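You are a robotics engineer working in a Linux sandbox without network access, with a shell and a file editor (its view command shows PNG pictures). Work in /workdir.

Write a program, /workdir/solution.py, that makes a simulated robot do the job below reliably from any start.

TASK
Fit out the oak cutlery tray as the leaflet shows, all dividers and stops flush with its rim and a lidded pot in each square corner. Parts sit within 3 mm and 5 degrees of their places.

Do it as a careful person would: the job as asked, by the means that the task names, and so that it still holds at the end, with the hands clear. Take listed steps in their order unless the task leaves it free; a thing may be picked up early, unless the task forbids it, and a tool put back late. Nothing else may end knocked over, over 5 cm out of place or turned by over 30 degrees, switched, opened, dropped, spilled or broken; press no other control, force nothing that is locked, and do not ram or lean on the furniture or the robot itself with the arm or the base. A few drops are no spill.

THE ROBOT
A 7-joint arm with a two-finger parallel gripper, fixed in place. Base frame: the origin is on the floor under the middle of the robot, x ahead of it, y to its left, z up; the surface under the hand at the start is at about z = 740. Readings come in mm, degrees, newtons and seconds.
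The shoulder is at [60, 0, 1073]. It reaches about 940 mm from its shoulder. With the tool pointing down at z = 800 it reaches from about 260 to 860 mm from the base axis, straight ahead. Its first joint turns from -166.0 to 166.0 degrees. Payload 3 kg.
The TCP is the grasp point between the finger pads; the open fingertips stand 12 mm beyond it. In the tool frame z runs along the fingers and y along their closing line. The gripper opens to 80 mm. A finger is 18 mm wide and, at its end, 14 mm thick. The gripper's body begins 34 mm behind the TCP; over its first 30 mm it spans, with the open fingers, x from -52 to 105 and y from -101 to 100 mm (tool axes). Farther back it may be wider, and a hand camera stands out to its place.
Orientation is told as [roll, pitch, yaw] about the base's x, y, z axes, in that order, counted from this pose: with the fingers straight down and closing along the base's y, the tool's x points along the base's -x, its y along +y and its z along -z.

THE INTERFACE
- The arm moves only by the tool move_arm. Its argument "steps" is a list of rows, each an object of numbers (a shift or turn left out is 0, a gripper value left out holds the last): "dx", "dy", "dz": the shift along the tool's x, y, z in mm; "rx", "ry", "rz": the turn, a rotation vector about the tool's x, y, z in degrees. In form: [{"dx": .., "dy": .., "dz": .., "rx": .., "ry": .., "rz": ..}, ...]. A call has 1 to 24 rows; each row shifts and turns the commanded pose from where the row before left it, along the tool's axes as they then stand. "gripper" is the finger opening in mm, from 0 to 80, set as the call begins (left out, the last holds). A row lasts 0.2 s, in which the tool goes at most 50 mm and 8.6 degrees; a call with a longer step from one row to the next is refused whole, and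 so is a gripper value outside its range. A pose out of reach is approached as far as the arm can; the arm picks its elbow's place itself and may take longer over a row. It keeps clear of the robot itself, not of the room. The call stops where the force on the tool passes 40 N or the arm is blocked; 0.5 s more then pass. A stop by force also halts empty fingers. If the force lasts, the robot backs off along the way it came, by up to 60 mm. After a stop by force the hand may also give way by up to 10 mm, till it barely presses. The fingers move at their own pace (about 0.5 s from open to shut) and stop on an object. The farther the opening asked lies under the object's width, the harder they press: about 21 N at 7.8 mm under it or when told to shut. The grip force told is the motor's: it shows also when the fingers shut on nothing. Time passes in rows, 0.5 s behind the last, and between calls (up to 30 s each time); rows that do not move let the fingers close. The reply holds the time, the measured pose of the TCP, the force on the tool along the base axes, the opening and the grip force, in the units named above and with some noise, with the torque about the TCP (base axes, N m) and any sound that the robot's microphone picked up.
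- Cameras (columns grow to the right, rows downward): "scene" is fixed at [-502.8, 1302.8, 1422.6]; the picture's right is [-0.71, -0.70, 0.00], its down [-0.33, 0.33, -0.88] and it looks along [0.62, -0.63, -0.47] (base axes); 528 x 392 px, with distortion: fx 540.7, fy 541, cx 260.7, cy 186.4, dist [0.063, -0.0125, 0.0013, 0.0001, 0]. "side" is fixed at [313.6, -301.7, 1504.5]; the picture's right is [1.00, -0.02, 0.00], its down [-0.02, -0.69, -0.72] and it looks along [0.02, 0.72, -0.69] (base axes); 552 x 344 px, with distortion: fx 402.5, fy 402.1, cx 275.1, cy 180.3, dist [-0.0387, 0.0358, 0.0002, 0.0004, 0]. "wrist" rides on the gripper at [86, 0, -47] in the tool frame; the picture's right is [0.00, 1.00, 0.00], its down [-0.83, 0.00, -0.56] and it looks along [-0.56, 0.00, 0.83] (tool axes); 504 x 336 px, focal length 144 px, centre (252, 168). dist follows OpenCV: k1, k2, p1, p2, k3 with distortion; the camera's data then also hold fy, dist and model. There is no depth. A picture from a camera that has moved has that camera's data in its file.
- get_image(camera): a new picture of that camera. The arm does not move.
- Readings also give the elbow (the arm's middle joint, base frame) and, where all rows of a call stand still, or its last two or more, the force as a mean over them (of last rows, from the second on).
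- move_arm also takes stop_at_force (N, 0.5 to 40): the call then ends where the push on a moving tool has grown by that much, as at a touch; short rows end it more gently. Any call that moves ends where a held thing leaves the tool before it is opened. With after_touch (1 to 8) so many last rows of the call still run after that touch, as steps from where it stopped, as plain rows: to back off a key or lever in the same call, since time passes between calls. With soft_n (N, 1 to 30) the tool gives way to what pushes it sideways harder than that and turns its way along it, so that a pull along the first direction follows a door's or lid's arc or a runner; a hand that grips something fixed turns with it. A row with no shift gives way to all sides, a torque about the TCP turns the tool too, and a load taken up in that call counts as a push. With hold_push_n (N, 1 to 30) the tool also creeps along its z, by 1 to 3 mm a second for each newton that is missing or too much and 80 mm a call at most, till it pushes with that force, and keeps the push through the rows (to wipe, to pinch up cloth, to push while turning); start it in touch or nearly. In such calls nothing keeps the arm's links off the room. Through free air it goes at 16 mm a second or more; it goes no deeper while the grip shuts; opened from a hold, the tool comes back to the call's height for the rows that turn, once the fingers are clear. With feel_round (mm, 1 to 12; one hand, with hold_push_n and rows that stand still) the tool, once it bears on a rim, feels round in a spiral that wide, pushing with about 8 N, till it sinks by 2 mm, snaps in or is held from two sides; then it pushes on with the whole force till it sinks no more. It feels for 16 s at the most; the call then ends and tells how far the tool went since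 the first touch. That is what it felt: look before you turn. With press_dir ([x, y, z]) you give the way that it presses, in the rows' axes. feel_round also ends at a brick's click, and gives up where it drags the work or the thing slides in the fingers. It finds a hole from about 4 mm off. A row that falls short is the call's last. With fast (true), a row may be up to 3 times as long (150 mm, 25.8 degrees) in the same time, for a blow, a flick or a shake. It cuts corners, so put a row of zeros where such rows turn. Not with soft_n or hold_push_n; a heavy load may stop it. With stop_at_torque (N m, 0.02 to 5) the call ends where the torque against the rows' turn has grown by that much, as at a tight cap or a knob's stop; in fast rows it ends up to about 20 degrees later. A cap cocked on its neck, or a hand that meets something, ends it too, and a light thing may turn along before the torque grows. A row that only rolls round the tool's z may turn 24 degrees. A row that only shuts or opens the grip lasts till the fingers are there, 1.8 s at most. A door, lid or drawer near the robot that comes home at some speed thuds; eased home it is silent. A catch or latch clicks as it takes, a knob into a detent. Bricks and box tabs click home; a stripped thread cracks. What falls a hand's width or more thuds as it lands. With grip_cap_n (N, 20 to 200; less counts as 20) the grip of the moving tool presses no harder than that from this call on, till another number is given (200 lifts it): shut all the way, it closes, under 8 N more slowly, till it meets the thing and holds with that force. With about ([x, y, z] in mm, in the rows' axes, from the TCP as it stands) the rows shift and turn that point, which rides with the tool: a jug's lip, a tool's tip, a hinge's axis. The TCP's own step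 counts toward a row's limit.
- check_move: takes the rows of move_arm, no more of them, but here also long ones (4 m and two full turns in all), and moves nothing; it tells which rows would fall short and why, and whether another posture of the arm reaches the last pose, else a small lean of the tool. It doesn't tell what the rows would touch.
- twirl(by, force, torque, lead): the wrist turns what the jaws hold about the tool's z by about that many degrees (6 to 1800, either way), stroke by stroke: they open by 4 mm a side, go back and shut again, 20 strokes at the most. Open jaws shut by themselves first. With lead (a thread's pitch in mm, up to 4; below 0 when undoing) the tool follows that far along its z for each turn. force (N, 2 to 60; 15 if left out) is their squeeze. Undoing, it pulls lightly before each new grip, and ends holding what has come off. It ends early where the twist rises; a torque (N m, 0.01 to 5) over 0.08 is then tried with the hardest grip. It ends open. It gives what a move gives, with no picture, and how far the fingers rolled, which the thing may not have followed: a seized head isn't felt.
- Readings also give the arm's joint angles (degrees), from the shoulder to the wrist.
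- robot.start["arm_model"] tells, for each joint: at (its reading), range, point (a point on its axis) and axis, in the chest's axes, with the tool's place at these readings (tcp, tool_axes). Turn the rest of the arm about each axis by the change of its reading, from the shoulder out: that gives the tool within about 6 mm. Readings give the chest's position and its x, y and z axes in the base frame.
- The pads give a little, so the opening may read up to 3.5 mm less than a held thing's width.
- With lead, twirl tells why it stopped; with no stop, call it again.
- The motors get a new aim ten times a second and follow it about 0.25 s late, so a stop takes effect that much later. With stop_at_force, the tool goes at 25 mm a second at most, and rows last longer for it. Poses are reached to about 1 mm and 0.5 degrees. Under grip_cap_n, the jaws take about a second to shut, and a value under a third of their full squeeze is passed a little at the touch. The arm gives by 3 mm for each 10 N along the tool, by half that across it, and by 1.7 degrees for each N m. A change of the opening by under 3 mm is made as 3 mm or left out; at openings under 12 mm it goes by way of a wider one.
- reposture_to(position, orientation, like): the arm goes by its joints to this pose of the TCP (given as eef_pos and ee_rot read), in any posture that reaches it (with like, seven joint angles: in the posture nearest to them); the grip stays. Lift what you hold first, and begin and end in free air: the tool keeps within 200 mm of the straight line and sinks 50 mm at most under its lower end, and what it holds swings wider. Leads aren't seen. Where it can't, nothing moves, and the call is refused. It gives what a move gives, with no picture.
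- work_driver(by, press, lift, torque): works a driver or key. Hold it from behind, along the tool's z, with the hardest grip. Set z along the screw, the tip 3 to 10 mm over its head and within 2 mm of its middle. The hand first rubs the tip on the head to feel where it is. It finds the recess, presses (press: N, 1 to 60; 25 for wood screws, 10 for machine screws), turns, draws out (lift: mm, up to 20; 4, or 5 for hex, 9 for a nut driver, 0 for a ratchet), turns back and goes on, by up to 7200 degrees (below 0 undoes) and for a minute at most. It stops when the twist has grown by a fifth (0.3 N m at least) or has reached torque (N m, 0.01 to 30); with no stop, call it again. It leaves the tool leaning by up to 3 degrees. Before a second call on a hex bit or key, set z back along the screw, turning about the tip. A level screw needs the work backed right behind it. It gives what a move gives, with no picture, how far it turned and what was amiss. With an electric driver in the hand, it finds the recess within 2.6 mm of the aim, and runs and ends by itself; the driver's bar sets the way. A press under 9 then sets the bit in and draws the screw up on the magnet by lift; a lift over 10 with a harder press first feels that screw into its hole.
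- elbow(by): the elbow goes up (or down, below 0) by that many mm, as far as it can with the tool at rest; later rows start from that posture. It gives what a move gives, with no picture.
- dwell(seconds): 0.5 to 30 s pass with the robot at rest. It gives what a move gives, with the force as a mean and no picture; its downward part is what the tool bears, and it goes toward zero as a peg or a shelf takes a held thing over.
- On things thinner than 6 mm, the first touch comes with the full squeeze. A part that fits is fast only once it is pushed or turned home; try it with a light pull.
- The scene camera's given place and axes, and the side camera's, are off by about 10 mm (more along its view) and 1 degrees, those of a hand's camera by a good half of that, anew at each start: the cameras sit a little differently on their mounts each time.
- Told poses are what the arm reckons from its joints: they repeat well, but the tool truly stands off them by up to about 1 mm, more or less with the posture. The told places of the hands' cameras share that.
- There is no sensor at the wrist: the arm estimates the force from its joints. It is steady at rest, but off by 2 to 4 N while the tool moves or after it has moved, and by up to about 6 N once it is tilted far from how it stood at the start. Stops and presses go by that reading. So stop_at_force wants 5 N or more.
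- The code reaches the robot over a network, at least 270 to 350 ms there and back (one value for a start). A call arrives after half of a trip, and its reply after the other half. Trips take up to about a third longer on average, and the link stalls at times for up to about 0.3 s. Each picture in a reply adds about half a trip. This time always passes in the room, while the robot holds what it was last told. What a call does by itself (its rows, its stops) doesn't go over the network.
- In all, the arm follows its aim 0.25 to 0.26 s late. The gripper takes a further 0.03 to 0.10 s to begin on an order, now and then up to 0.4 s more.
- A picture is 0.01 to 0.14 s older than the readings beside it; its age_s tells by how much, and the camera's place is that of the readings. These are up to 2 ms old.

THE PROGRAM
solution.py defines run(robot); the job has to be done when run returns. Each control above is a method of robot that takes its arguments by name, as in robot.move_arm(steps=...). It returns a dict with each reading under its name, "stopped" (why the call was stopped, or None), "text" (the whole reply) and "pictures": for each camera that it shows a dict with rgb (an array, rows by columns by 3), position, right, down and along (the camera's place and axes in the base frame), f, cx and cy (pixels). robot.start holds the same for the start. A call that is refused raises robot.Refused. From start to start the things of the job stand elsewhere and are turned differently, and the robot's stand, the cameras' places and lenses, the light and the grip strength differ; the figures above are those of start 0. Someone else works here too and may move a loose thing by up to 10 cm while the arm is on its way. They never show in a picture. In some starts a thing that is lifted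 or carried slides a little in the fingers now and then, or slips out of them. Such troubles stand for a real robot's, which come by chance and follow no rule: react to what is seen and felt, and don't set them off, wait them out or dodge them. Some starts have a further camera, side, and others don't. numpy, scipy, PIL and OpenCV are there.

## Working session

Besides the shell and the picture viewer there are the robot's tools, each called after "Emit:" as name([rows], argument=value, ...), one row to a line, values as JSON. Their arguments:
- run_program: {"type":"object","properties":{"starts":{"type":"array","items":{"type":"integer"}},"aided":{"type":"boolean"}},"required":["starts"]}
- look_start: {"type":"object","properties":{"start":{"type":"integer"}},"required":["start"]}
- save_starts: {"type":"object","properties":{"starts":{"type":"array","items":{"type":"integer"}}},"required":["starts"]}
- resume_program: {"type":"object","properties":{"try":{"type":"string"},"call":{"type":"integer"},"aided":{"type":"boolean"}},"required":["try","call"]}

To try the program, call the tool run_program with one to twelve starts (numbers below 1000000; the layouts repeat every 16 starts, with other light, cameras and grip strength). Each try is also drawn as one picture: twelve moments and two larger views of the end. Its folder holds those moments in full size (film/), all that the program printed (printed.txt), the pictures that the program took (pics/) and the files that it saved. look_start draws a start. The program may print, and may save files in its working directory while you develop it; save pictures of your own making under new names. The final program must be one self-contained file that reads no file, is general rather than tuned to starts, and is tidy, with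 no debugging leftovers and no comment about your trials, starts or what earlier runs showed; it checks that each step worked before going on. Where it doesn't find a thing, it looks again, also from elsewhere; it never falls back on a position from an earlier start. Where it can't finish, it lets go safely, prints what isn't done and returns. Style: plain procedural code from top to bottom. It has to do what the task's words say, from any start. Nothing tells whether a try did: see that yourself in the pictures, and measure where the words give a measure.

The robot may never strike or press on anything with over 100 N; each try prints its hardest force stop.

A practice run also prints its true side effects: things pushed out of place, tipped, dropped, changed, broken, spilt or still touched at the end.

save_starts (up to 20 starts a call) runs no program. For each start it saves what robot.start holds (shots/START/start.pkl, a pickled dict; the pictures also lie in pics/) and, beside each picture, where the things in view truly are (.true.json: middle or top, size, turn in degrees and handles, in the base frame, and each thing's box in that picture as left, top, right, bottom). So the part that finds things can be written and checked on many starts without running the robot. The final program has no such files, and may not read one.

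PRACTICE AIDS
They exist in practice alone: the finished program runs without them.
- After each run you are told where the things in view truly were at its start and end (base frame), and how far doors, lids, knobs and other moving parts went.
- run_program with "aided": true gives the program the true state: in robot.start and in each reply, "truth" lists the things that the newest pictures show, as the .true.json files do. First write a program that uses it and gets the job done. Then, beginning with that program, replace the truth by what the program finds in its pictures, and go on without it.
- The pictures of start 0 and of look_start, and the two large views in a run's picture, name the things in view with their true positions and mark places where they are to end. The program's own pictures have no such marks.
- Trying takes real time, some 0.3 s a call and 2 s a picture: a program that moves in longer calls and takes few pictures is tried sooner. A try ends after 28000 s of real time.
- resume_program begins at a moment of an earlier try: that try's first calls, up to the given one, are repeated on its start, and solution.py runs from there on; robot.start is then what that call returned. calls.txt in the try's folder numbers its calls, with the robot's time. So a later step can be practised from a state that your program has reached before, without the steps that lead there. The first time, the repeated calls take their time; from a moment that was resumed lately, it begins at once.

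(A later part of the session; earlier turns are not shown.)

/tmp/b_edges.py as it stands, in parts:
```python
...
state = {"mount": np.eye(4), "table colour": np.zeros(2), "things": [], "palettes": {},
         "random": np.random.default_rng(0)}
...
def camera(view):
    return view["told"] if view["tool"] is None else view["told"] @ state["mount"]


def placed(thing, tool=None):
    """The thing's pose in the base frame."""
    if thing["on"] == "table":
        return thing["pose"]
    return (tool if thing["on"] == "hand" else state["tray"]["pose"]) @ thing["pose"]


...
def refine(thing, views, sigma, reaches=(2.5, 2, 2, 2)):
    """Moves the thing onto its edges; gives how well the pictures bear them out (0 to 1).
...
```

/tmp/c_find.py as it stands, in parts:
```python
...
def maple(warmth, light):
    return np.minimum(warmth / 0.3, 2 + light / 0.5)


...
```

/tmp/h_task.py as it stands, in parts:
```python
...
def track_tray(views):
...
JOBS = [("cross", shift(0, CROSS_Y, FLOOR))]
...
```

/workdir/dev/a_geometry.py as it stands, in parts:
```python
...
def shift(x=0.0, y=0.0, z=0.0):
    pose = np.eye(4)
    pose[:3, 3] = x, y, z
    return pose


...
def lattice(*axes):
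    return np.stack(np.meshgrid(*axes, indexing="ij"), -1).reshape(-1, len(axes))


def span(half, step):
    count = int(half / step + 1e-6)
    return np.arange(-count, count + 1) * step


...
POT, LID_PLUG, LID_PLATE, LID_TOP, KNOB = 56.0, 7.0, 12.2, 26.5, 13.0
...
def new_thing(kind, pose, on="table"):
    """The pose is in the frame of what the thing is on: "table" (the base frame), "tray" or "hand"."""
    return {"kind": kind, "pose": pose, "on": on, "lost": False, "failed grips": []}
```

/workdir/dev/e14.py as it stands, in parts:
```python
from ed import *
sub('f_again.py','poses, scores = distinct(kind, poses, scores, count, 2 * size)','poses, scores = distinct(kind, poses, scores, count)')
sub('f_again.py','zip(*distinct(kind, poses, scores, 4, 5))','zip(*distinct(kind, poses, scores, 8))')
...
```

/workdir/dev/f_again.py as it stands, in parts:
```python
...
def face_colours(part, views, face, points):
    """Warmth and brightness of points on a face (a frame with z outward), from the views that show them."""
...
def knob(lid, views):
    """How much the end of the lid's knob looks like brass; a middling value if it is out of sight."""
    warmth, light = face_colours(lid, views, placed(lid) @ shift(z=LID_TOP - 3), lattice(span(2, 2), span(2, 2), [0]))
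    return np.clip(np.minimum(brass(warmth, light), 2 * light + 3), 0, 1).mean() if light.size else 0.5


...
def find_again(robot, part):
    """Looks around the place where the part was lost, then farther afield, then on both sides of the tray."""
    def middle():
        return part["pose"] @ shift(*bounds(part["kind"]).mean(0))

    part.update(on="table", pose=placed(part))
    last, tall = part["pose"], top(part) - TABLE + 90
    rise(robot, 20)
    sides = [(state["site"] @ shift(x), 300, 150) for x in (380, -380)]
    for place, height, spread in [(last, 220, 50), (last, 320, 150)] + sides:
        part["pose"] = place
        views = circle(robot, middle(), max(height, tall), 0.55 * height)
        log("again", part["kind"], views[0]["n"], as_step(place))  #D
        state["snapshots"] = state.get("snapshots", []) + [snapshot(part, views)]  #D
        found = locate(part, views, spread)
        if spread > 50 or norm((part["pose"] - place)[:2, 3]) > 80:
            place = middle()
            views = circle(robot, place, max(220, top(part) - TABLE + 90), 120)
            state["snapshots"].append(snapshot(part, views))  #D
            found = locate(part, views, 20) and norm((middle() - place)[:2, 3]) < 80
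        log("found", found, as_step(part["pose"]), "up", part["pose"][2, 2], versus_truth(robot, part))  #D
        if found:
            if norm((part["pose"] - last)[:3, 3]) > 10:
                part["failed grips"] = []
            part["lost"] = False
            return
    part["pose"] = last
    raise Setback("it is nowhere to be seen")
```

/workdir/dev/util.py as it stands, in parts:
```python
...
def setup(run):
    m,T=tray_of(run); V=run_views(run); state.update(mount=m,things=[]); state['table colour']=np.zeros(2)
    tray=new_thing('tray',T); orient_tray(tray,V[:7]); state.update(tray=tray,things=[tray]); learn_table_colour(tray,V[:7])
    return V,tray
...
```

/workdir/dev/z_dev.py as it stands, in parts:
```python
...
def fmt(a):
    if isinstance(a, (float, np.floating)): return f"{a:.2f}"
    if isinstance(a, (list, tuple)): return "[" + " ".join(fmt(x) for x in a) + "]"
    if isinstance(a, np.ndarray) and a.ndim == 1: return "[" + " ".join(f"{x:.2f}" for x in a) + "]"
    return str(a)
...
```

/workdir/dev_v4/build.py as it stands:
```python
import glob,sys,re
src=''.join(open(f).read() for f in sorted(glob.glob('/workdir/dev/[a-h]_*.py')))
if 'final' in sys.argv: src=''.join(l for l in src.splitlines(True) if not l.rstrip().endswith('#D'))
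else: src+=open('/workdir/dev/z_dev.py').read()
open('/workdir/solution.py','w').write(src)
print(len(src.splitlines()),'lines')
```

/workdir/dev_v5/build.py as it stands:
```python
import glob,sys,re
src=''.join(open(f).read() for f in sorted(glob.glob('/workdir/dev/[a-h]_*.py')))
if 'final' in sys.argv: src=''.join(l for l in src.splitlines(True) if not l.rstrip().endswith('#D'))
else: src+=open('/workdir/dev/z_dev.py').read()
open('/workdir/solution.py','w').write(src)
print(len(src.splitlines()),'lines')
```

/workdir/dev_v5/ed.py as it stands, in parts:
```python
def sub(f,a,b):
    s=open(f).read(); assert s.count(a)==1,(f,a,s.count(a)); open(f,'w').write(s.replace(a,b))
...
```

```bash
cd /workdir/dev; cat h_task.py
```

```text
# ---------------------------------------------------------------- picking up and setting down


def pick(robot, part, grip):
    """Takes the part where it lies, after a last look at it."""
    part.update(on="table", pose=placed(part))
    travel(robot, part["pose"] @ grip["entry"] @ shift(z=-50), gripper=grip["opening"])
    view, before = look(robot), part["pose"]
    steps = steps_of(span(3, 0.5), span(3, 0.5), yaw=span(1, 0.5)) @ parent_axes(part)
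    part["pose"] = part["pose"] @ as_pose(search(part, [view], steps))
    tilt = 0.1 if np.abs(before[2, :3]).max() > 0.9999 else 1.5
    support = refine(part, [view], (3, 3, 0.3, tilt, tilt, 3))
    log("pre-grasp", part["kind"], view["n"], support, as_step(inv(before) @ part["pose"]))  #D
    if support < state["least support"]:
        part.update({"pose": before, "lost": True, "failed grips": part["failed grips"] + [grip]})
        raise Setback("it is no longer where it was")

    tool, righted = part["pose"] @ grip["entry"], grip["entry"] is not grip["pose"]
    move(robot, tool @ shift(z=-40), tool, stop_at_force=8)
    x, _, z, _, pitch, _ = miss = as_step(inv(tool) @ state["tool"])
    if np.abs(miss).max() < 4:
        set_fingers(robot, 0)
        if righted and state["opening"] > 4:
            rise(robot, 15, pace=4, stop_at_force=12)
    log("gripped", state["opening"], grip["width"], miss, as_step(inv(grip["pose"]) @ grip["entry"]))  #D
    if abs(state["opening"] - grip["width"] + 0.5) > 2.5:
        part.update({"lost": True, "failed grips": part["failed grips"] + [grip]})
        let_go(robot, grip)
        raise Setback("the fingers did not get hold of it")
    in_hand = inv(grip["pose"] @ as_pose([x, 0, z, 0, pitch, 0]))
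    part.update(on="hand", origin=tool @ in_hand, grip=grip, pose=in_hand)
    rise(robot, 50)


def shove(robot, part, tool, slide, pressing=False):
    """Slides the part with the shut fingers, which either press on it or push against it."""
    log("slide", as_step(inv(state["site"]) @ tool), state["site"][:3, :3].T @ slide[:3, 3], pressing)  #D
    part.update({"on": "table", "pose": placed(part), "lost": True, "failed grips": []})
    travel(robot, tool @ shift(z=-40), gripper=0)
    touched = not move(robot, tool @ shift(z=10 * pressing), pace=3, stop_at_force=6)
    log("   down", touched, as_step(inv(tool) @ state["tool"]), state["reply"]["ft_force"])  #D
    if touched == pressing:
        rise(robot, -2 * pressing)
        move(robot, slide @ state["aim"], pace=3, stop_at_force=16 if pressing else 11)
        log("   slid", as_step(inv(slide @ tool) @ state["tool"]), state["reply"]["ft_force"])  #D
        part["pose"] = shift(*(state["tool"] - tool)[:2, 3] * 0.8) @ part["pose"]
    if not pressing:
        move(robot, shift(*-4 * slide[:3, 3] / norm(slide[:3, 3])) @ state["aim"], pace=3)
    rise(robot, 45, pace=10)


def let_go(robot, grip):
    set_fingers(robot, min(grip["opening"], grip["width"] + 12))
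    move(robot, state["aim"] @ shift(z=-50), pace=15)


def fit_held(part, views, freedom=1.0):
    """Fits the part in the hand. It is taken to have slid or pivoted far only where the pictures clearly say so."""
    start, fits = part["pose"], []
    for widths, favour in (((0.7,), 0.04), ((10, 2), 0.0)):
        part["pose"] = start
        for wide in widths:
            pads, reach = inv(part["pose"]), span(wide, wide / 10)
            pivots = [as_step(pads @ turn(y=pitch) @ part["pose"]) for pitch in span(wide, wide / 14)]
            slides = steps_of(np.unique(reach * freedom), span(0.8 * freedom, 0.4), reach) @ parent_axes(part)
            part["pose"] = part["pose"] @ as_pose(search(part, views, (np.array(pivots)[:, None] + slides).reshape(-1, 6)))
        sigma = (0.1 + freedom, 1, 2, 0.3, 1, 2 if part["grip"]["width"] == KNOB else 0.3)
        fits.append((refine(part, views, sigma, (2, 1.5, 1.5, 1.5)) + favour, part["pose"]))
    log("   fits", [(s, as_step(inv(start) @ p)[[0, 2, 4]]) for s, p in fits])  #D
    support, part["pose"] = max(fits, key=lambda fit: fit[0])
    return support


def hover(robot, part, pose):
    """Pictures of the held part against three backgrounds, ending a little above the pose."""
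    tool, views = pose @ inv(part["pose"]), []
    travel(robot, shift(z=26) @ tool @ shift(12 if lean(tool) > 20 else 28))
    for target in (state["aim"], shift(z=21) @ tool @ shift(8, 12), shift(z=16) @ tool):
        if views:
            move(robot, target, pace=20)
        views.append(look(robot))
    return views


def set_down(robot, part, rest):
    """Sets the held part down in that pose."""
    fit_held(part, hover(robot, part, shift(z=45) @ rest))
    tool = rest @ inv(part["pose"])
    move(robot, shift(z=12) @ tool, pace=10)
    move(robot, tool, pace=3, stop_at_force=8)
    part.update(on="table", pose=placed(part, state["tool"]))
    log("set down", as_step(inv(rest) @ part["pose"]), state["reply"]["ft_force"])  #D
    unsteady = np.abs(rest[2, :3]).max() < 0.99 or part["kind"] in HALF_LENGTH
    part["lost"] = unsteady or np.abs(as_step(inv(rest) @ part["pose"])).max() > 4
    let_go(robot, part["grip"])


def move_aside(robot, things, keep_off):
    """Moves the first of these pots and lids that can be moved away from the points; tells whether one was."""
    for thing in things:
        grip, rest = plan_move(thing, free_grips(thing), keep_off)
        if grip is not None:
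            log("make room", thing["kind"])  #D
            pick(robot, thing, grip)
            set_down(robot, thing, rest)
            return True
    return False


def advance(robot, part):
    """Takes the part in a grip to fit it in with, or else takes one step toward that; tells whether it is held."""
    kind, options = part["kind"], free_grips(part)
    finals = [(cost + crowding(placed(part) @ grip["entry"]), grip) for cost, grip in options if grip["final"]]
    log("plan", kind, len(options), [round(c) for c, _ in finals[:8]])  #D
    cost, grip = min(finals, key=lambda option: option[0], default=(np.inf, None))
    righting = plan_righting(part) if kind in HALF_LENGTH and cost > 5 else None
    if righting:
        shove(robot, part, *righting)
        return False
    if grip is not None:
        pick(robot, part, grip)
        return True

    keep_off = carry(placed(part), edge_samples(kind)["point"])
    if kind in HALF_LENGTH:
        places = bench_places(part)
        keep_off = np.concatenate([keep_off] + [room for _, room, _ in places])
        if move_aside(robot, places[0][2], keep_off):
            return False
    grip, rest = plan_move(part, options)
    if grip is not None:
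        pick(robot, part, grip)
        set_down(robot, part, rest)
        return False

    near, (cost, *slide) = neighbours(part), plan_slide(part, [grip for _, grip in options])
    if not ((cost > 50 or len(free_grips(part, *near)) > len(options)) and move_aside(robot, near, keep_off)):
        if cost == np.inf:
            part["lost"] = True
            raise Setback("the hand can't get at it")
        shove(robot, part, *slide)
    return False


# ---------------------------------------------------------------- fitting in

SYMMETRY = {"cross": (0, 180), "stop": (0, 180), "pot": (0, 90, 180, 270), "lid": (0, 90, 180, 270)}
# For each attempt: the nudge along and across the part, and the force at which to stop.
ATTEMPTS = ((0, 0, 8), (0, 0, 8), (0.5, 0, 10), (-0.5, 0, 10), (0, 0.6, 12), (0, -0.6, 12), (1.3, 0, 15))


def track_tray(views):
    tray = state["tray"]
    tray["pose"] = shift(*tray["pose"][:2, 3], TABLE) @ turn(z=heading(tray["pose"]))
    steps = steps_of(span(4, 0.5), span(4, 0.5), span(1, 0.5), yaw=span(1.5, 0.25))
    before = tray["pose"]  #D
    tray["pose"] = tray["pose"] @ as_pose(search(tray, views, steps))
    support = refine(tray, views, (3, 3, 1, 0.2, 0.2, 1))
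    log("   tray", support, as_step(inv(before) @ tray["pose"]))  #D
    if support < state["least support"]:
        tray["lost"] = True
        raise Setback("the tray is no longer where it was")


def insert(robot, part, host, seat):
    """Lowers the held part into its seat, a pose in the frame of the tray or of a pot."""
    kind, half, away = part["kind"], extent(part["kind"])[0] / 2, 1.0
    depth = LID_PLUG if kind == "lid" else RIM - FLOOR

    def tool_at(height, nudge=np.eye(4)):
        return placed(host) @ seat @ shift(z=height) @ nudge @ inv(part["pose"])

    turns = [turn(z=angle) for angle in SYMMETRY.get(kind, (0,))]
    seat = seat @ min(turns, key=lambda turned: strain(within_reach(tool_at(0, turned))))
    for along, across, force in ATTEMPTS:
        views = hover(robot, part, placed(host) @ seat @ shift(z=depth))
        track_tray(views)
        if host is not state["tray"]:
            before = host["pose"]  #D
            refine(host, views, (0.6, 0.6, 0.2, 0.1, 0.1, 0.6), (1.5, 1.5, 1.5))
            log("   pot", as_step(inv(before) @ host["pose"]))  #D
        before = part["pose"]  #D
        support = fit_held(part, views)
        log("hover", kind, views[-1]["n"], support, as_step(inv(before) @ part["pose"]), along * away, across)  #D
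        if support < 0.8 * state["least support"]:
            raise Setback("it can't be made out in the fingers")

        # After a catch the part is moved away from the end that caught, and a divider is swung at that end.
        nudge = shift(along * away, across)
        if half > 100:
            nudge = shift(along * away, across / 2) @ turn(z=np.degrees(-away * across / 2 / half))
        settle(robot, tool_at(depth + 4, nudge), carry(part["pose"], foot(part)), (0.3, 0.25))

        # The fingers that hold a pot stay above the rim; a lid is pressed home.
        fingers = (inv(placed(host)) @ tool_at(0) @ shift(z=12))[2, 3]
        end = max(0.0, RIM + 2 - fingers) if kind == "pot" else 1.0
        for height, allowed in [(-1.0, 3.5)] if kind == "lid" else [(depth - 11, depth - 6), (end, end + 9)]:
            rise(robot, (tool_at(height) - state["aim"])[2, 3], pace=3, stop_at_force=force)
            view = look(robot)
            support = fit_held(part, [view], 0.0)
            heights = carry(inv(placed(host) @ seat) @ placed(part, state["tool"]), foot(part))[:, 2]
            log("down", view["n"], support, state["reply"]["ft_force"], height, heights)  #D
            if heights.max() > allowed:
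                break
        else:
            part.update(on="tray", pose=inv(state["tray"]["pose"]) @ placed(host) @ seat)
            return let_go(robot, part["grip"])
        if np.ptp(heights) > 3:
            away = -np.sign(foot(part)[heights.argmax(), 0])
        rise(robot, depth + 20 - heights.min(), pace=10)
    raise Setback("it does not go in")


def is_seated(part, views):
    """Whether the pictures show the part right down in the seat that it is listed in.

    If a raised or tilted pose suits them clearly better, the part is given that one.
    """
    seat, kind, fits = part["pose"], part["kind"], []
    half_x, half_y, _ = extent(kind) / 2
    tilts = np.degrees(span(6, 1))
    steps = steps_of(z=np.arange(0, 12, 0.5), roll=tilts / half_y if half_y > 20 else (0,), pitch=tilts / half_x)
    for start, favour in ((seat, 0.05), (seat @ as_pose(search(part, views, steps)), 0.0)):
        part["pose"] = start
        support = refine(part, views, (0.5, 0.5, 0.3, *np.degrees([0.3 / max(half_y, 28), 0.3 / half_x]), 0.5), (1.5, 1.5, 1.5))
        fits.append((support + favour, part["pose"]))
    support, part["pose"] = max(fits, key=lambda fit: fit[0])
    raised = (carry(inv(seat) @ part["pose"], foot(part)) - foot(part))[:, 2]
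    upright = kind in HALF_LENGTH or right_way_round(part, views) > 0.6
    log("seated", kind, views[-1]["n"], [f[0] for f in fits], raised, upright)  #D
    return support > 1.1 * state["least support"] and raised.max() < 3 and upright


def inspect(robot, part):
    """Looks at a part that is listed in its seat, from two opposite sides."""
    middle = shift(*placed(part)[:2, 3], TABLE) @ turn(z=heading(placed(part)))
    views = [look_from(robot, middle @ turn(z=yaw), -95, 0, 185, 0) for yaw in (82, -98)]
    track_tray(views)
    return is_seated(part, views)


def has_got_in(robot, part, host, seat, slack):
    """Whether a part that was last known within `slack` of its seat turns out to sit in it."""
    for angle in SYMMETRY.get(part["kind"], (0,)):
        pose, before = placed(host) @ seat @ turn(z=angle), dict(part)
        if np.abs(carry(placed(part), foot(part)) - carry(pose, foot(part)))[:, :2].max() < slack and lean(placed(part)) < 20:
            part.update(on="tray", pose=inv(state["tray"]["pose"]) @ pose, lost=False)
            if inspect(robot, part):
                return True
            part.update(before)
    return False


# ---------------------------------------------------------------- the job

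NAMES = {"cross": "cross divider", "plain": "plain divider", "left": "left housed divider",
         "right": "right housed divider", "stop": "lane stop", "pot": "pot", "lid": "lid"}
JOBS = [("cross", shift(0, CROSS_Y, FLOOR))]
JOBS += [(kind, shift(LANES[lane], 0, FLOOR) @ turn(z=90)) for kind, lane in (("plain", 1), ("plain", 2), ("left", 0), ("right", 3))]
JOBS += [("stop", shift(side * 132.2, STOP_Y, FLOOR)) for side in (-1, 1)]
JOBS += [("pot", shift(side * 131.2, 101.2, FLOOR)) for side in (-1, 1)]
JOBS += [("lid", shift(z=POT - LID_PLUG))] * 2
TRIES = 24


def fit_part(robot, part, host, seat):
    """Gets the part into its seat, starting afresh after each setback; tells whether it is there."""
    for _ in range(TRIES):
        try:
            for thing in held():
                set_down(robot, thing, thing["origin"])
            if state["tray"]["lost"]:
                find_tray_again(robot)
            for thing in state["things"]:
                if thing["lost"] and thing is not part:
                    find_again(robot, thing)
            if part["lost"]:
                if has_got_in(robot, part, host, seat, 25):
                    return True
                find_again(robot, part)
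                if has_got_in(robot, part, host, seat, 8):
                    return True
            if advance(robot, part):
                insert(robot, part, host, seat)
                if inspect(robot, part):
                    return True
                part["lost"] = True
        except (Setback, robot.Refused) as setback:
            print(f"{NAMES[part['kind']]}: {setback}")
            log("SETBACK", part["kind"], setback)  #D
    return False


def next_part(kind):
    """The loose part of that kind that is nearest to the tray; one yet to be found if none is listed."""
    loose = [thing for thing in state["things"] if thing["kind"] == kind and thing["on"] == "table"]
    if not loose:
        loose = [{**new_thing(kind, state["site"]), "lost": True}]
        state["things"] += loose
    return min(loose, key=lambda thing: norm((thing["pose"] - state["site"])[:2, 3]))


def fit_out(robot, undone):
    """Does the jobs in their order, striking each off the list, and then checks them all once more."""
    find_tray(robot)
    survey(robot)
    pots, fitted = [], []
    for kind, seat in JOBS:
        part, host = next_part(kind), pots.pop(0) if kind == "lid" else state["tray"]
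        if not fit_part(robot, part, host, seat):
            return
        undone.remove(kind)
        fitted.append((part, host, seat))
        if kind == "pot":
            pots.append(part)

    views = circle(robot, state["tray"]["pose"], 210, 125)
    track_tray(views)
    for part, host, seat in fitted:
        if part["kind"] == "pot" or is_seated(part, views) or has_got_in(robot, part, host, seat, 25):
            continue
        part["lost"] = True
        if part["kind"] == "cross" or not fit_part(robot, part, host, seat):
            undone.append(part["kind"])


def withdraw(robot):
    """Sets down what the hand may still hold and lifts it clear."""
    for part in held():
        set_down(robot, part, part["origin"])
    rise(robot, max(0.0, TABLE + 260 - state["aim"][2, 3]), pace=30)


def run(robot):
    robot = Recorder(robot)  #D
    note(robot.start)
    state["camera to tool"] = inv(make_view(robot.start["pictures"]["wrist"])["told"]) @ state["tool"]
    undone = [kind for kind, _ in JOBS]
    for step in (functools.partial(fit_out, undone=undone), withdraw):
        try:
            step(robot)
        except (Setback, robot.Refused) as setback:
            print(f"Stopped: {setback}")
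        except Exception:  #D
            import traceback; traceback.print_exc(file=sys.stdout)  #D
    print("Not fitted: " + ", ".join(NAMES[kind] for kind in undone) if undone else "The tray is fitted out.")
    log("END", undone)  #D
    robot.save()  #D
```

```bash
cd /workdir/dev; cat util.py; cat show_run.sh; cat t13.py; cat lb.py; cat ed.py; ls /workdir/runs | tail -20; tail -30 /workdir/runs/024_start57/dev.txt | cut -c1-220
```

```text
import sys,pickle,glob,json,numpy as np,cv2
from PIL import Image
np.set_printoptions(suppress=True,linewidth=200,precision=2)
for f in sorted(glob.glob('/workdir/dev/[a-h]_*.py')): exec(compile(open(f).read(),f,'exec'))
exec(open('/workdir/dev/z_dev.py').read())
def log(*a): print(*[fmt(x) for x in a])
def tool_of(r):
    T=np.eye(4);T[:3,:3]=Rotation.from_euler('xyz',r['ee_rot'],degrees=True).as_matrix();T[:3,3]=r['eef_pos'];return T@FINGERS_DOWN
def lview(l): return make_view(l['pic'],tool_of(l['r']),l['r']['gripper_width'])
def draw(view,things,k=3,gain=1.3,box=None):
    im=cv2.resize(np.clip(view['rgb']*gain,0,255).astype('u1'),None,fx=k,fy=k,interpolation=cv2.INTER_CUBIC)
    for t in things:
        for u,v in outline(t,view)['uv']:
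            cv2.circle(im,(int((u+.5)*k),int((v+.5)*k)),0 if k<3 else 1,(0,255,255),-1)
    return im if box is None else im[box[1]*k:box[3]*k,box[0]*k:box[2]*k]
def sheet(ims,cols,out='/workdir/dev/b.png'):
    ims=[np.asarray(i) for i in ims];ims=[np.dstack([i]*3) if i.ndim==2 else i for i in ims]
    w=max(i.shape[1] for i in ims)+2;h=max(i.shape[0] for i in ims)+2
    M=Image.new('RGB',(w*cols,h*((len(ims)+cols-1)//cols)))
    for i,t in enumerate(ims):M.paste(Image.fromarray(t.astype('u1')),((i%cols)*w,(i//cols)*h))
    M.save(out)
def old_survey(i):
    return pickle.load(open(f'/workdir/runs/008_start{i}/log.pkl' if i<8 else f'/workdir/runs/009_start{i+16}/log.pkl','rb'))
def load(i):
    L=old_survey(i); m,P=pickle.load(open('/workdir/dev/cal.pkl','rb'))[i]
    state['mount']=m; tray=new_thing('tray',P); state['things']=[tray]
    return L,tray,[lview(l) for l in L[1:]]
KN={'cross':'cross','plain':'divider','stop':'stop','pot':'walnut pot','lid':'lid','leaflet':'leaflet'}
def truths(L):
    out={}
    for l in L:
        for t in (l.get('truth') or l['r'].get('truth') or []): out[(t['name'],tuple(t['centre']))]=t
    return list(out.values())
def err(t,TR):
    c=[x for x in TR if KN.get(t['kind'],'divider') in x['name']]
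    if not c: return np.array([-1,-1.])
    x=min(c,key=lambda x:norm(np.array(x['centre'][:2])-t['pose'][:2,3]))
    return np.array([norm(np.array(x['centre'][:2])-t['pose'][:2,3]),wrap(heading(t['pose'])-x['yaw'],90)])
def run_views(run):
    start,calls=pickle.load(open(f'/workdir/runs/{run}/calls.pkl','rb'))
    note(start) if 'aim' in state else (state.update(aim=np.eye(4)),note(start))
    if 'wrist' in start['pictures']: state["camera to tool"]=inv(make_view(start['pictures']['wrist'])['told'])@state['tool']
    V=[];op=80
    for k,(name,kw,r) in enumerate(calls):
        if name=='get_image':
            p=r['pictures'].get('wrist')
            if p is None: V.append(make_view(list(r['pictures'].values())[0])); continue
            v=make_view(p,opening=op); v['tool']=v['told']@state["camera to tool"]; v['n']=len(V); v['call']=k+1; V.append(v)
        elif 'gripper_width' in r: op=r['gripper_width']
    return V
def prep(run,T):
    V=run_views(run); state.update(mount=np.eye(4),things=[]); state['table colour']=np.zeros(2)
    tray=new_thing('tray',T); fit_tray(tray,V[2:3],24)
    calibrate(tray,V[:7]); state.update(tray=tray,things=[tray]); learn_table_colour(tray,V[:7])
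    return V,tray
import re
def tray_of(run):
    l=[x for x in open(f'/workdir/runs/{run}/dev.txt') if re.search(r'c\d+ tray [0-9]',x)][-1]
    a=[np.array(g.split(),float) for g in re.findall(r'\[([^\]]*)\]',l)]
    return as_pose(a[0]),as_pose(a[1])
def setup(run):
    m,T=tray_of(run); V=run_views(run); state.update(mount=m,things=[]); state['table colour']=np.zeros(2)
    tray=new_thing('tray',T); orient_tray(tray,V[:7]); state.update(tray=tray,things=[tray]); learn_table_colour(tray,V[:7])
    return V,tray
def rect(view,frame,hx,hy,cell,gain=1.2):
    pts,size=plan_points(frame,hx,hy,cell)
    uv,seen=pixels(view,carry(inv(camera(view)),pts))
    im=(sample(view['rgb'],uv,cv2.INTER_CUBIC)*seen[:,None]*gain).reshape(*size,3).transpose(1,0,2)[::-1].clip(0,255).astype('u1').copy()
    for k in span(max(hx,hy),20):
        c=(255,0,0) if k==0 else (0,160,255)
        x=int(round((k+hx)/cell)); y=int(round((hy-k)/cell))
        if 0<=x<im.shape[1]: im[::4,x]=c
        if 0<=y<im.shape[0]: im[y,::4]=c
    return im
def snap(run,k):
    V=run_views(run); S=pickle.load(open(f'/workdir/runs/{run}/snapshots.pkl','rb'))
    st,part,ns=S[k]; state.update(st)
    if 'palettes' not in st:
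        things,sv=pickle.load(open(f'/workdir/runs/{run}/survey.pkl','rb'))
        state.update(things=things,tray=things[0],palettes={}); learn_colours([V[n] for n in sv]); state['palettes']['right']=state['palettes']['left']; state.update(st)
    if 'bare table' not in st:
        P=plan_points(state['site'],*TABLE_PLAN)[0]; state['bare table']=np.abs(carry(inv(state['site']),P)[:,0])<580
    return part,[V[n] for n in ns],V
def crop(view,point,half=45,k=4,gain=1.6,things=(),gamma=1.0):
    u,v=pixels(view,carry(inv(camera(view)),[point]))[0][0].round().astype(int)
    im=draw(view,things,k=k,gain=gain)
    im=np.pad(im,((half*k,half*k),(half*k,half*k),(0,0)))
    u=np.clip(u,0,503);v=np.clip(v,0,335)
    return (255*(im[v*k:(v+2*half)*k,u*k:(u+2*half)*k]/255)**gamma).astype('u1')
def survey_views(run,V):
    l=[x for x in open(f'/workdir/runs/{run}/dev.txt') if re.search(r'c\d+ tray [0-9]',x)][-1]; c=int(l.split()[1][1:])
    return [v for v in V if v['call']>c][:12]
def scene(run,k=-1):
    part,views,V=snap(run,k); state['views']=survey_views(run,V)
    state['things']=[t for t in state['things']]
    locate(part,views,50); part['lost']=False
    return part,views
#!/bin/bash
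# usage: show_run.sh RUNDIR [lines] [width]: the recovery steps of a run
sed -n '/INJECTED\|SETBACK/,$p' /workdir/runs/$1/dev.txt | grep -v 'variants\| again \|fits\|locate\|  tray\|settle\|stopped: inj\|detour\|slipped out\|pre-grasp\|  pot \|down [0-9]\|hover\|drift\|stopped: stopped in row\|   down\|plan .* 0 \[\]' | sed 's/\.\([0-9]\)[0-9]/.\1/g; s/^[0-9]*s //' | cut -c1-${3:-150} | head -${2:-40}
exec(open('lb.py').read().split("if __name__")[0])
ims=[]
for arg in sys.argv[1:]:
    for run,k,part,views in cases(arg):
        p0=part['pose']
        for seed in range(3):
            part['pose']=p0; state['random']=np.random.default_rng(seed); LOGS.clear(); ok=locate(part,views,50)
            c=carry(part['pose'],bounds(part['kind']).mean(0)); t=truth_near(run,views[-1]['call'],part['kind'],c)
            print(run,k,ok,'err %.0f'%norm(np.array(t['centre'])-c),round(lean(part['pose'])),t['tilt'],fmt(LOGS[-1][-1]))
        ims+=[crop(v,t['centre'],half=45,k=4,gain=1.3,things=[part]) for v in views]
sheet(ims,4)
"""locate benchmark on real snapshots: usage lb.py run[:k,k] ..."""
exec(open('util.py').read())
import time
LOGS=[]
def log(*a): LOGS.append(a)
NAME={"cross": "cross", "stop": "stop", "pot": "walnut pot", "lid": "lid"}
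def truth_near(run,call,kind,point):
    start,calls=CACHE.setdefault(run,None) or CACHE.__setitem__(run,pickle.load(open(f'/workdir/runs/{run}/calls.pkl','rb'))) or CACHE[run]
    T=[t for _,_,r in calls[call-12:call+1] for t in r.get('truth') or [] if NAME.get(kind,'divider') in t['name']]
    return min(T,key=lambda t:norm(np.array(t['centre'])-point),default=None)
CACHE={}
def relearn(run,V,S):
    if run<'025':
        P={}
        for kind,p in state['palettes'].items(): P[kind]=sum(a*np.roll(p,-int(round(b*10)),0) for a,b in SHADES)
        lids=[t for t in S[0][0]['things'] if t['kind']=='lid' and t['on']=='table' and not t['lost']]
        if lids:
            keep=state['things']; state['things']=lids; old=state['palettes']; state['palettes']={}; learn_colours(survey_views(run,V)); P['lid']=state['palettes']['lid']; state['things']=keep
        state['palettes']=P
def cases(arg):
    run,_,ks=arg.partition(':'); V=run_views(run); S=pickle.load(open(f'/workdir/runs/{run}/snapshots.pkl','rb'))
    for k in ([int(x) for x in ks.split(',')] if ks else range(len(S))):
        st,part,ns=S[k]; state.update(st); relearn(run,V,S); yield run,k,part,[V[n] for n in ns]
    CACHE.clear()
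if __name__=='__main__':
  for arg in sys.argv[1:]:
    for run,k,part,views in cases(arg):
        LOGS.clear(); t0=time.time(); p0=carry(part['pose'],bounds(part['kind']).mean(0))
        ok=locate(part,views,50); c=carry(part['pose'],bounds(part['kind']).mean(0))
        t=truth_near(run,views[-1]['call'],part['kind'],c); l=[x for x in LOGS if x[0]=='   locate'][-1]
        e=norm(np.array(t['centre'])-c) if t else -1
        tilt=np.degrees(np.arccos(part['pose'][2,2]))
        print(run,k,part['kind'],'ok' if ok else 'NO','err %.0f'%e,'tilt %.0f/%s'%(tilt,t and t['tilt']),'score %.3f sup %.2f (%.2f)'%(l[1][0],l[2],l[2]/state['least support']),carry(inv(state['site']),c).round(),'%.0fs'%(time.time()-t0),flush=True)
def sub(f,a,b):
    s=open(f).read(); assert s.count(a)==1,(f,a,s.count(a)); open(f,'w').write(s.replace(a,b))
def swap(f,name,new):
    """replace top-level def name by new text"""
    import re
    s=open(f).read(); m=re.search(r'^def %s\(.*?(?=^\S|\Z)'%name,s,re.S|re.M); assert m,name
    tail='\n\n' if m.end()<len(s) else ''
    open(f,'w').write(s[:m.start()]+new.strip('\n')+'\n'+tail+s[m.end():])
021_start40
021_start41
021_start42
021_start43
021_start44
021_start45
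021_start46
021_start47
022_start45
022_start48
022_start49
022_start50
023_start51
023_start52
023_start53
023_start54
024_start55
024_start56
024_start57
024_start58
1746s c849    variants [[0.50 0.51] [0.50 -0.51]]
1746s c849    locate [0.04 0.03 0.03 0.02] 0.36
1765s c852 drift [0.80 -1.75 -1.24 0.10 0.10 -0.08]
1784s c862    variants [[1.00 0.08] [0.50 -0.08]]
1784s c862    locate [-0.02 -0.02 -0.02 -0.04] 0.39
1784s c862 found False [160.47 347.60 769.03 -32.22 79.91 36.88] up 0.10 [pot lid [129.16 199.12 37.65] 135.00 0]
1821s c875 again lid 205 [52.72 660.26 740.00 0.00 0.00 -44.96]
1821s c875    variants [[0.50 -0.51] [0.34 0.51]]
1821s c875    locate [0.03 0.02 0.02 0.01] 0.30
1860s c888    variants [[0.50 -0.44] [0.48 0.44]]
1860s c888    locate [-0.01 -0.01 -0.01 -0.02] 0.24
1860s c888 found False [177.02 612.48 785.63 42.84 -110.28 31.01] up -0.44 [pot lid [130.27 -47.91 28.15] 135.00 0]
1860s c888 SETBACK lid it is nowhere to be seen
1885s c896    tray 0.56 [-0.04 -0.11 0.45 -0.11 0.11 0.01]
1885s c896 seated lid 214 [0.46 0.41] [-0.75 -0.11 -1.22 -0.58] True
1908s c908    tray 0.62 [-0.10 0.01 -0.18 -0.03 -0.03 0.15]
1908s c908 seated cross 218 [0.67 0.62] [-0.12 -0.13 0.36 0.35] True
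1908s c908 seated plain 218 [0.71 0.66] [-0.07 -0.08 0.35 0.34] True
1908s c908 seated plain 218 [0.69 0.64] [0.24 0.25 0.42 0.43] True
1908s c908 seated left 218 [0.64 0.59] [0.64 0.64 -0.21 -0.20] True
1908s c908 seated right 218 [0.66 0.61] [0.53 0.54 0.03 0.04] True
1908s c908 seated stop 218 [0.53 0.48] [-0.09 -0.13 -0.08 -0.12] True
1908s c908 seated stop 218 [0.61 0.56] [-0.27 -0.25 0.28 0.30] True
1908s c908 seated lid 218 [0.61 0.57] [0.43 0.11 -0.55 -0.87] True
1908s c908 seated lid 218 [0.49 0.47] [-0.84 -0.54 0.60 0.90] False
1925s c915    tray 0.54 [0.30 0.01 0.03 -0.12 0.12 -0.22]
1925s c915 seated lid 220 [0.48 0.38] [-1.04 -0.38 -1.42 -0.75] False
1945s c923    tray 0.53 [-0.01 -0.26 0.00 -0.05 0.06 0.02]
1945s c923 seated lid 222 [0.48 0.40] [-1.17 -0.50 -1.35 -0.67] True
1947s c924 END []
```

```bash
cd /workdir/dev; cat > t14.py <<'E'
exec(open('util.py').read())
def log(*a): pass
def feats(lid,views):
    pts=lattice(span(24,4),span(24,4),[0]); pts=pts[np.abs(pts).max(1)>13]
    w,l=face_colours(lid,views,placed(lid)@shift(z=LID_PLATE),pts)
    return [knob(lid,views),np.median(l),np.median(w),np.clip(maple(w,l),0,1).mean()]
for run in sys.argv[1:]:
    V,tray=setup(run); state['site']=tray['pose']; state['least support']=0.36; state['palettes']={}
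    L=[x.split() for x in open(f'/workdir/runs/{run}/dev.txt') if ' seated ' in x]
    base=[new_thing(k,s,'tray') for k,s in JOBS[:9]]
    done=0
    for x in L:
        kind,n=x[3],int(x[4])
        if kind not in('pot','lid'): continue
        final=sum(1 for y in L if y[4]==x[4])>2
        views=V[n-3:n+1] if final else V[n-1:n+1]
        state['things']=[tray]+base
        try: track_tray(views)
        except Setback: print('tray?'); tray['lost']=False
        eye=np.mean([camera(v)[:3,3] for v in views],0)
        pot=min(base[7:],key=lambda p:norm(placed(p)[:2,3]-eye[:2]))
        for pot in (base[7:] if final else [pot]):
            lid=new_thing('lid',pot['pose']@shift(z=POT-LID_PLUG),'tray'); state['things']=[tray]+base+[lid]
            sup=refine(lid,views,(0.5,0.5,.3,.6,.6,.5),(1.5,1.5,1.5))
            print(run,kind,n,'F' if final else ' ',round(pot['pose'][0,3]),fmt([sup]+feats(lid,views)))
        if final and kind=='lid' and run!='024_start57': break
E
OMP_NUM_THREADS=1 python3 t14.py 021_start40 021_start41 021_start42 021_start43 021_start44 021_start46 021_start47 022_start48 022_start49 024_start57 2>&1 | sort -k2,2 -s | cut -c1-100
```

```text
021_start40 lid 130   -131 [0.64 0.92 -0.45 0.39 0.90]
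021_start40 lid 137   131 [0.49 0.99 -0.47 0.28 0.87]
021_start40 lid 141 F -131 [0.36 0.96 -0.17 0.35 0.91]
021_start40 lid 141 F 131 [0.52 0.92 -0.28 0.27 0.80]
021_start41 lid 109   -131 [0.60 1.00 -0.24 0.29 0.90]
021_start41 lid 116   131 [0.64 1.00 -0.21 0.19 0.66]
021_start41 lid 120 F -131 [0.58 1.00 -0.08 0.28 0.88]
021_start41 lid 120 F 131 [0.44 0.96 0.01 0.18 0.64]
021_start42 lid 105   -131 [0.69 1.00 -0.22 0.26 0.86]
021_start42 lid 112   131 [0.68 1.00 -0.36 0.32 0.93]
021_start42 lid 116 F -131 [0.61 0.98 -0.15 0.25 0.81]
021_start42 lid 116 F 131 [0.55 0.93 -0.29 0.31 0.90]
021_start43 lid 110   -131 [0.62 1.00 -0.24 0.25 0.83]
021_start43 lid 117   131 [0.56 1.00 -0.32 0.33 0.94]
021_start43 lid 121 F -131 [0.49 1.00 -0.01 0.18 0.65]
021_start43 lid 121 F 131 [0.41 0.85 -0.09 0.27 0.85]
021_start44 lid 101   -131 [0.46 1.00 -0.16 0.24 0.80]
021_start44 lid 108   131 [0.66 1.00 -0.33 0.30 0.92]
021_start44 lid 112 F -131 [0.57 1.00 -0.08 0.24 0.79]
021_start44 lid 112 F 131 [0.55 0.91 -0.22 0.31 0.91]
021_start46 lid 121   -131 [0.63 1.00 -0.15 0.25 0.82]
021_start46 lid 128   131 [0.67 1.00 -0.22 0.30 0.91]
021_start46 lid 132 F -131 [0.58 1.00 -0.12 0.26 0.84]
021_start46 lid 132 F 131 [0.63 0.90 -0.19 0.31 0.91]
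021_start47 lid 123   -131 [0.53 1.00 -0.26 0.27 0.89]
021_start47 lid 134   131 [0.46 1.00 -0.25 0.30 0.91]
021_start47 lid 138 F -131 [0.50 0.99 0.02 0.24 0.78]
021_start47 lid 138 F 131 [0.43 1.00 -0.07 0.31 0.90]
022_start48 lid 125   -131 [0.59 1.00 -0.13 0.27 0.87]
022_start48 lid 137   131 [0.58 1.00 -0.29 0.35 0.96]
022_start48 lid 141 F -131 [0.52 0.94 -0.03 0.25 0.79]
022_start48 lid 141 F 131 [0.52 1.00 -0.35 0.35 0.94]
022_start49 lid 154   -131 [0.58 1.00 -0.28 0.33 0.97]
022_start49 lid 161   131 [0.70 1.00 -0.25 0.23 0.80]
022_start49 lid 165 F -131 [0.47 1.00 -0.17 0.35 0.96]
022_start49 lid 165 F 131 [0.52 0.97 -0.13 0.25 0.81]
024_start57 lid 151   -131 [0.59 1.00 -0.33 0.33 0.96]
024_start57 lid 154   131 [0.47 0.00 -2.19 0.28 0.01]
024_start57 lid 184   131 [0.45 0.00 -2.25 0.28 0.01]
024_start57 lid 214   131 [0.43 0.00 -2.20 0.27 0.01]
024_start57 lid 218 F -131 [0.56 1.00 -0.22 0.35 0.96]
024_start57 lid 218 F 131 [0.45 0.00 -1.85 0.29 0.04]
024_start57 lid 218 F -131 [0.56 1.00 -0.22 0.35 0.96]
024_start57 lid 218 F 131 [0.44 0.00 -1.87 0.29 0.04]
024_start57 lid 220   131 [0.44 0.00 -2.17 0.26 0.01]
024_start57 lid 222   131 [0.46 0.00 -2.16 0.26 0.01]
021_start40 pot 115   -131 [0.41 0.00 -2.22 0.42 0.01]
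021_start40 pot 123   131 [0.44 0.00 -2.21 0.42 0.04]
021_start41 pot 94   -131 [0.43 0.00 -2.01 0.37 0.04]
021_start41 pot 102   131 [0.26 0.00 -2.02 0.30 0.00]
021_start42 pot 90   -131 [0.44 0.00 -2.24 0.34 0.02]
021_start42 pot 98   131 [0.50 0.00 -1.98 0.34 0.02]
021_start43 pot 95   -131 [0.28 0.00 -1.83 0.42 0.04]
021_start43 pot 103   131 [0.33 0.00 -1.93 0.38 0.02]
021_start44 pot 86   -131 [0.50 0.00 -2.06 0.29 0.00]
021_start44 pot 94   131 [0.48 0.00 -2.09 0.28 0.02]
021_start46 pot 106   -131 [0.44 0.00 -2.19 0.30 0.04]
021_start46 pot 114   131 [0.49 0.00 -2.10 0.29 0.02]
021_start47 pot 103   -131 [0.36 0.00 -1.86 0.29 0.06]
021_start47 pot 116   131 [0.26 0.00 -1.83 0.28 0.01]
022_start48 pot 100   -131 [0.41 0.00 -1.90 0.38 0.02]
022_start48 pot 118   131 [0.30 0.00 -1.99 0.41 0.03]
022_start49 pot 135   -131 [0.40 0.00 -2.03 0.35 0.03]
022_start49 pot 147   131 [0.44 0.00 -2.19 0.27 0.00]
024_start57 pot 129   -131 [0.45 0.00 -1.93 0.27 0.04]
024_start57 pot 132   131 [0.20 0.11 -1.74 0.54 0.09]
024_start57 pot 144   131 [0.37 0.00 -2.29 0.25 0.00]
```

```bash
cd /workdir/dev; python3 - <<'E'
from ed import *
sub('f_again.py','''"""Looks around the place where the part was lost, then farther afield, then on both sides of the tray."""''','''"""Looks around the place where the part was lost, then farther afield, then in the tray and on both sides of it."""''')
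sub('f_again.py','''    sides = [(state["site"] @ shift(x), 300, 150) for x in (380, -380)]
    for place, height, spread in [(last, 220, 50), (last, 320, 150)] + sides:''','''    elsewhere = [(state["site"] @ shift(x), 300, 150) for x in (0, 380, -380)]
    for place, height, spread in [(last, 220, 50), (last, 320, 150)] + elsewhere:''')
E
python3 build.py; cp -r /workdir/dev /workdir/dev_v6 2>/dev/null; du -sh /workdir/dev_v6 /workdir/runs; df -h /workdir | tail -1
```

```text
1940 lines
666M	/workdir/dev_v6
8.2G	/workdir/runs
/dev/vda        252G   13G   69G  16% /
```

Emit:
run_program(starts=[56,57,58], aided=true)

```text
start 56: the program ran to its end; ended at 2015 s after 853 calls; force stops 0; side effects: none; picture: runs/025_start56/film.png
truly, at the start (base frame, mm): cross divider middle [492.0, 315.0, 766.0], turned 45.0 degrees; housed divider middle [87.0, 679.0, 766.0], turned -45.0 degrees; plain divider middle [153.0, 613.0, 766.0], turned -45.0 degrees; plain divider middle [54.0, 712.0, 766.0], turned -45.0 degrees; housed divider middle [120.0, 646.0, 766.0], turned -45.0 degrees; lane stop middle [438.0, 156.0, 766.0], turned -45.0 degrees; walnut pot middle [518.0, 218.0, 768.0], turned 48.0 degrees; pot lid middle [647.0, 109.0, 753.0], turned -119.0 degrees; lane stop middle [506.0, 88.0, 766.0], turned -45.0 degrees; walnut pot middle [737.0, 261.0, 768.0], turned -17.0 degrees; pot lid middle [552.0, 139.0, 753.0], turned -47.0 degrees
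truly, at the end (base frame, mm): cross divider middle [370.0, 511.0, 768.0], turned 135.0 degrees; housed divider middle [252.0, 532.0, 768.0], turned -45.0 degrees; plain divider middle [299.0, 486.0, 768.0], turned -45.0 degrees; plain divider middle [345.0, 439.0, 768.0], turned -45.0 degrees; housed divider middle [391.0, 393.0, 768.0], turned -45.0 degrees; lane stop middle [203.0, 531.0, 768.0], turned -45.0 degrees; walnut pot middle [145.0, 612.0, 768.0], turned -165.0 degrees; pot lid middle [647.0, 109.0, 753.0], turned -119.0 degrees; lane stop middle [391.0, 356.0, 750.0], turned 45.0 degrees; walnut pot middle [737.0, 261.0, 768.0], turned -17.0 degrees; pot lid middle [552.0, 139.0, 753.0], turned -47.0 degrees; oak cutlery tray middle [322.0, 463.0, 765.0], turned -45.0 degrees; leaflet middle [558.0, 676.0, 873.0], turned -42.0 degrees
lane stop: it slipped out of the fingers
lane stop: it slipped out of the fingers
lane stop: it slipped out of the fingers
lane stop: it slipped out of the fingers
lane stop: it slipped out of the fingers
lane stop: it is no longer where it was
lane stop: it is no longer where it was
Not fitted: lane stop, pot, pot, lid, lid

start 57: the program ran to its end; ended at 2252 s after 990 calls; force stops 0; side effects: none; picture: runs/025_start57/film.png
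truly, at the start (base frame, mm): cross divider middle [492.0, 245.0, 766.0], turned 45.0 degrees; housed divider middle [87.0, 608.0, 766.0], turned -45.0 degrees; plain divider middle [153.0, 542.0, 766.0], turned -45.0 degrees; plain divider middle [54.0, 641.0, 766.0], turned -45.0 degrees; housed divider middle [120.0, 575.0, 766.0], turned -45.0 degrees; lane stop middle [438.0, 85.0, 766.0], turned -45.0 degrees; walnut pot middle [583.0, 176.0, 768.0], turned 177.0 degrees; pot lid middle [503.0, 127.0, 753.0], turned 123.0 degrees; lane stop middle [506.0, 18.0, 766.0], turned -45.0 degrees; walnut pot middle [612.0, -37.0, 768.0], turned 155.0 degrees; pot lid middle [624.0, 287.0, 753.0], turned 62.0 degrees
truly, at the end (base frame, mm): cross divider middle [369.0, 441.0, 768.0], turned 135.0 degrees; housed divider middle [252.0, 462.0, 768.0], turned -45.0 degrees; plain divider middle [298.0, 416.0, 768.0], turned -45.0 degrees; plain divider middle [344.0, 369.0, 768.0], turned -45.0 degrees; housed divider middle [391.0, 323.0, 768.0], turned -45.0 degrees; lane stop middle [202.0, 461.0, 768.0], turned 135.0 degrees; walnut pot middle [299.0, 557.0, 774.0], turned -135.0 degrees; pot lid middle [598.0, 73.0, 753.0], turned 165.0 degrees; lane stop middle [390.0, 275.0, 768.0], turned -45.0 degrees; walnut pot middle [486.0, 371.0, 774.0], turned 135.0 degrees; pot lid middle [388.0, 469.0, 760.0], turned 45.0 degrees; leaflet middle [506.0, 671.0, 873.0], turned -34.0 degrees; oak cutlery tray middle [321.0, 393.0, 765.0], turned -45.0 degrees
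lane stop: it slipped out of the fingers
lane stop: it slipped out of the fingers
lane stop: it slipped out of the fingers
pot: it slipped out of the fingers
lid: it slipped out of the fingers
lid: the hand can't get at it
lid: the hand can't get at it
lid: the hand can't get at it
lid: the hand can't get at it
lid: the hand can't get at it
lid: the hand can't get at it
lid: the hand can't get at it
lid: the hand can't get at it
lid: the hand can't get at it
lid: the hand can't get at it
lid: the hand can't get at it
lid: the hand can't get at it
lid: the hand can't get at it
lid: the hand can't get at it
lid: the hand can't get at it
lid: the hand can't get at it
lid: the hand can't get at it
lid: the hand can't get at it
lid: the hand can't get at it
lid: the hand can't get at it
lid: the hand can't get at it
lid: the hand can't get at it
lid: the hand can't get at it
Not fitted: lid, lid

start 58: the program ran to its end; ended at 2044 s after 903 calls; force stops 0; side effects: none; picture: runs/025_start58/film.png
truly, at the start (base frame, mm): cross divider middle [521.0, -75.0, 766.0], turned 0.0 degrees; housed divider middle [492.0, 468.0, 766.0], turned -90.0 degrees; plain divider middle [492.0, 375.0, 766.0], turned -90.0 degrees; plain divider middle [492.0, 515.0, 766.0], turned -90.0 degrees; housed divider middle [492.0, 422.0, 766.0], turned -90.0 degrees; lane stop middle [370.0, -150.0, 766.0], turned -90.0 degrees; walnut pot middle [605.0, -186.0, 768.0], turned -141.0 degrees; pot lid middle [442.0, -157.0, 753.0], turned -18.0 degrees; lane stop middle [370.0, -245.0, 766.0], turned -90.0 degrees; walnut pot middle [428.0, -349.0, 768.0], turned 90.0 degrees; pot lid middle [586.0, -293.0, 753.0], turned 62.0 degrees; oak cutlery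 tray middle [505.0, 150.0, 765.0], turned -90.0 degrees
truly, at the end (base frame, mm): cross divider middle [574.0, 150.0, 768.0], turned 90.0 degrees; housed divider middle [505.0, 248.0, 768.0], turned -90.0 degrees; plain divider middle [506.0, 183.0, 768.0], turned -90.0 degrees; plain divider middle [505.0, 117.0, 768.0], turned -90.0 degrees; housed divider middle [506.0, 51.0, 768.0], turned -90.0 degrees; lane stop middle [470.0, 282.0, 768.0], turned -90.0 degrees; walnut pot middle [608.0, 281.0, 774.0], turned 0.0 degrees; pot lid middle [536.0, 150.0, 760.0], turned -3.0 degrees; lane stop middle [471.0, 18.0, 768.0], turned 90.0 degrees; walnut pot middle [607.0, 18.0, 774.0], turned 90.0 degrees; pot lid middle [586.0, -293.0, 753.0], turned 62.0 degrees; oak cutlery tray middle [506.0, 150.0, 765.0], turned -90.0 degrees; leaflet middle [839.0, 181.0, 873.0], turned -93.0 degrees
pot: it slipped out of the fingers
pot: it slipped out of the fingers
lid: it slipped out of the fingers
lid: the hand can't get at it
lid: the hand can't get at it
lid: the hand can't get at it
lid: the hand can't get at it
lid: the hand can't get at it
lid: the hand can't get at it
lid: the hand can't get at it
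Not fitted: lid, lid
```

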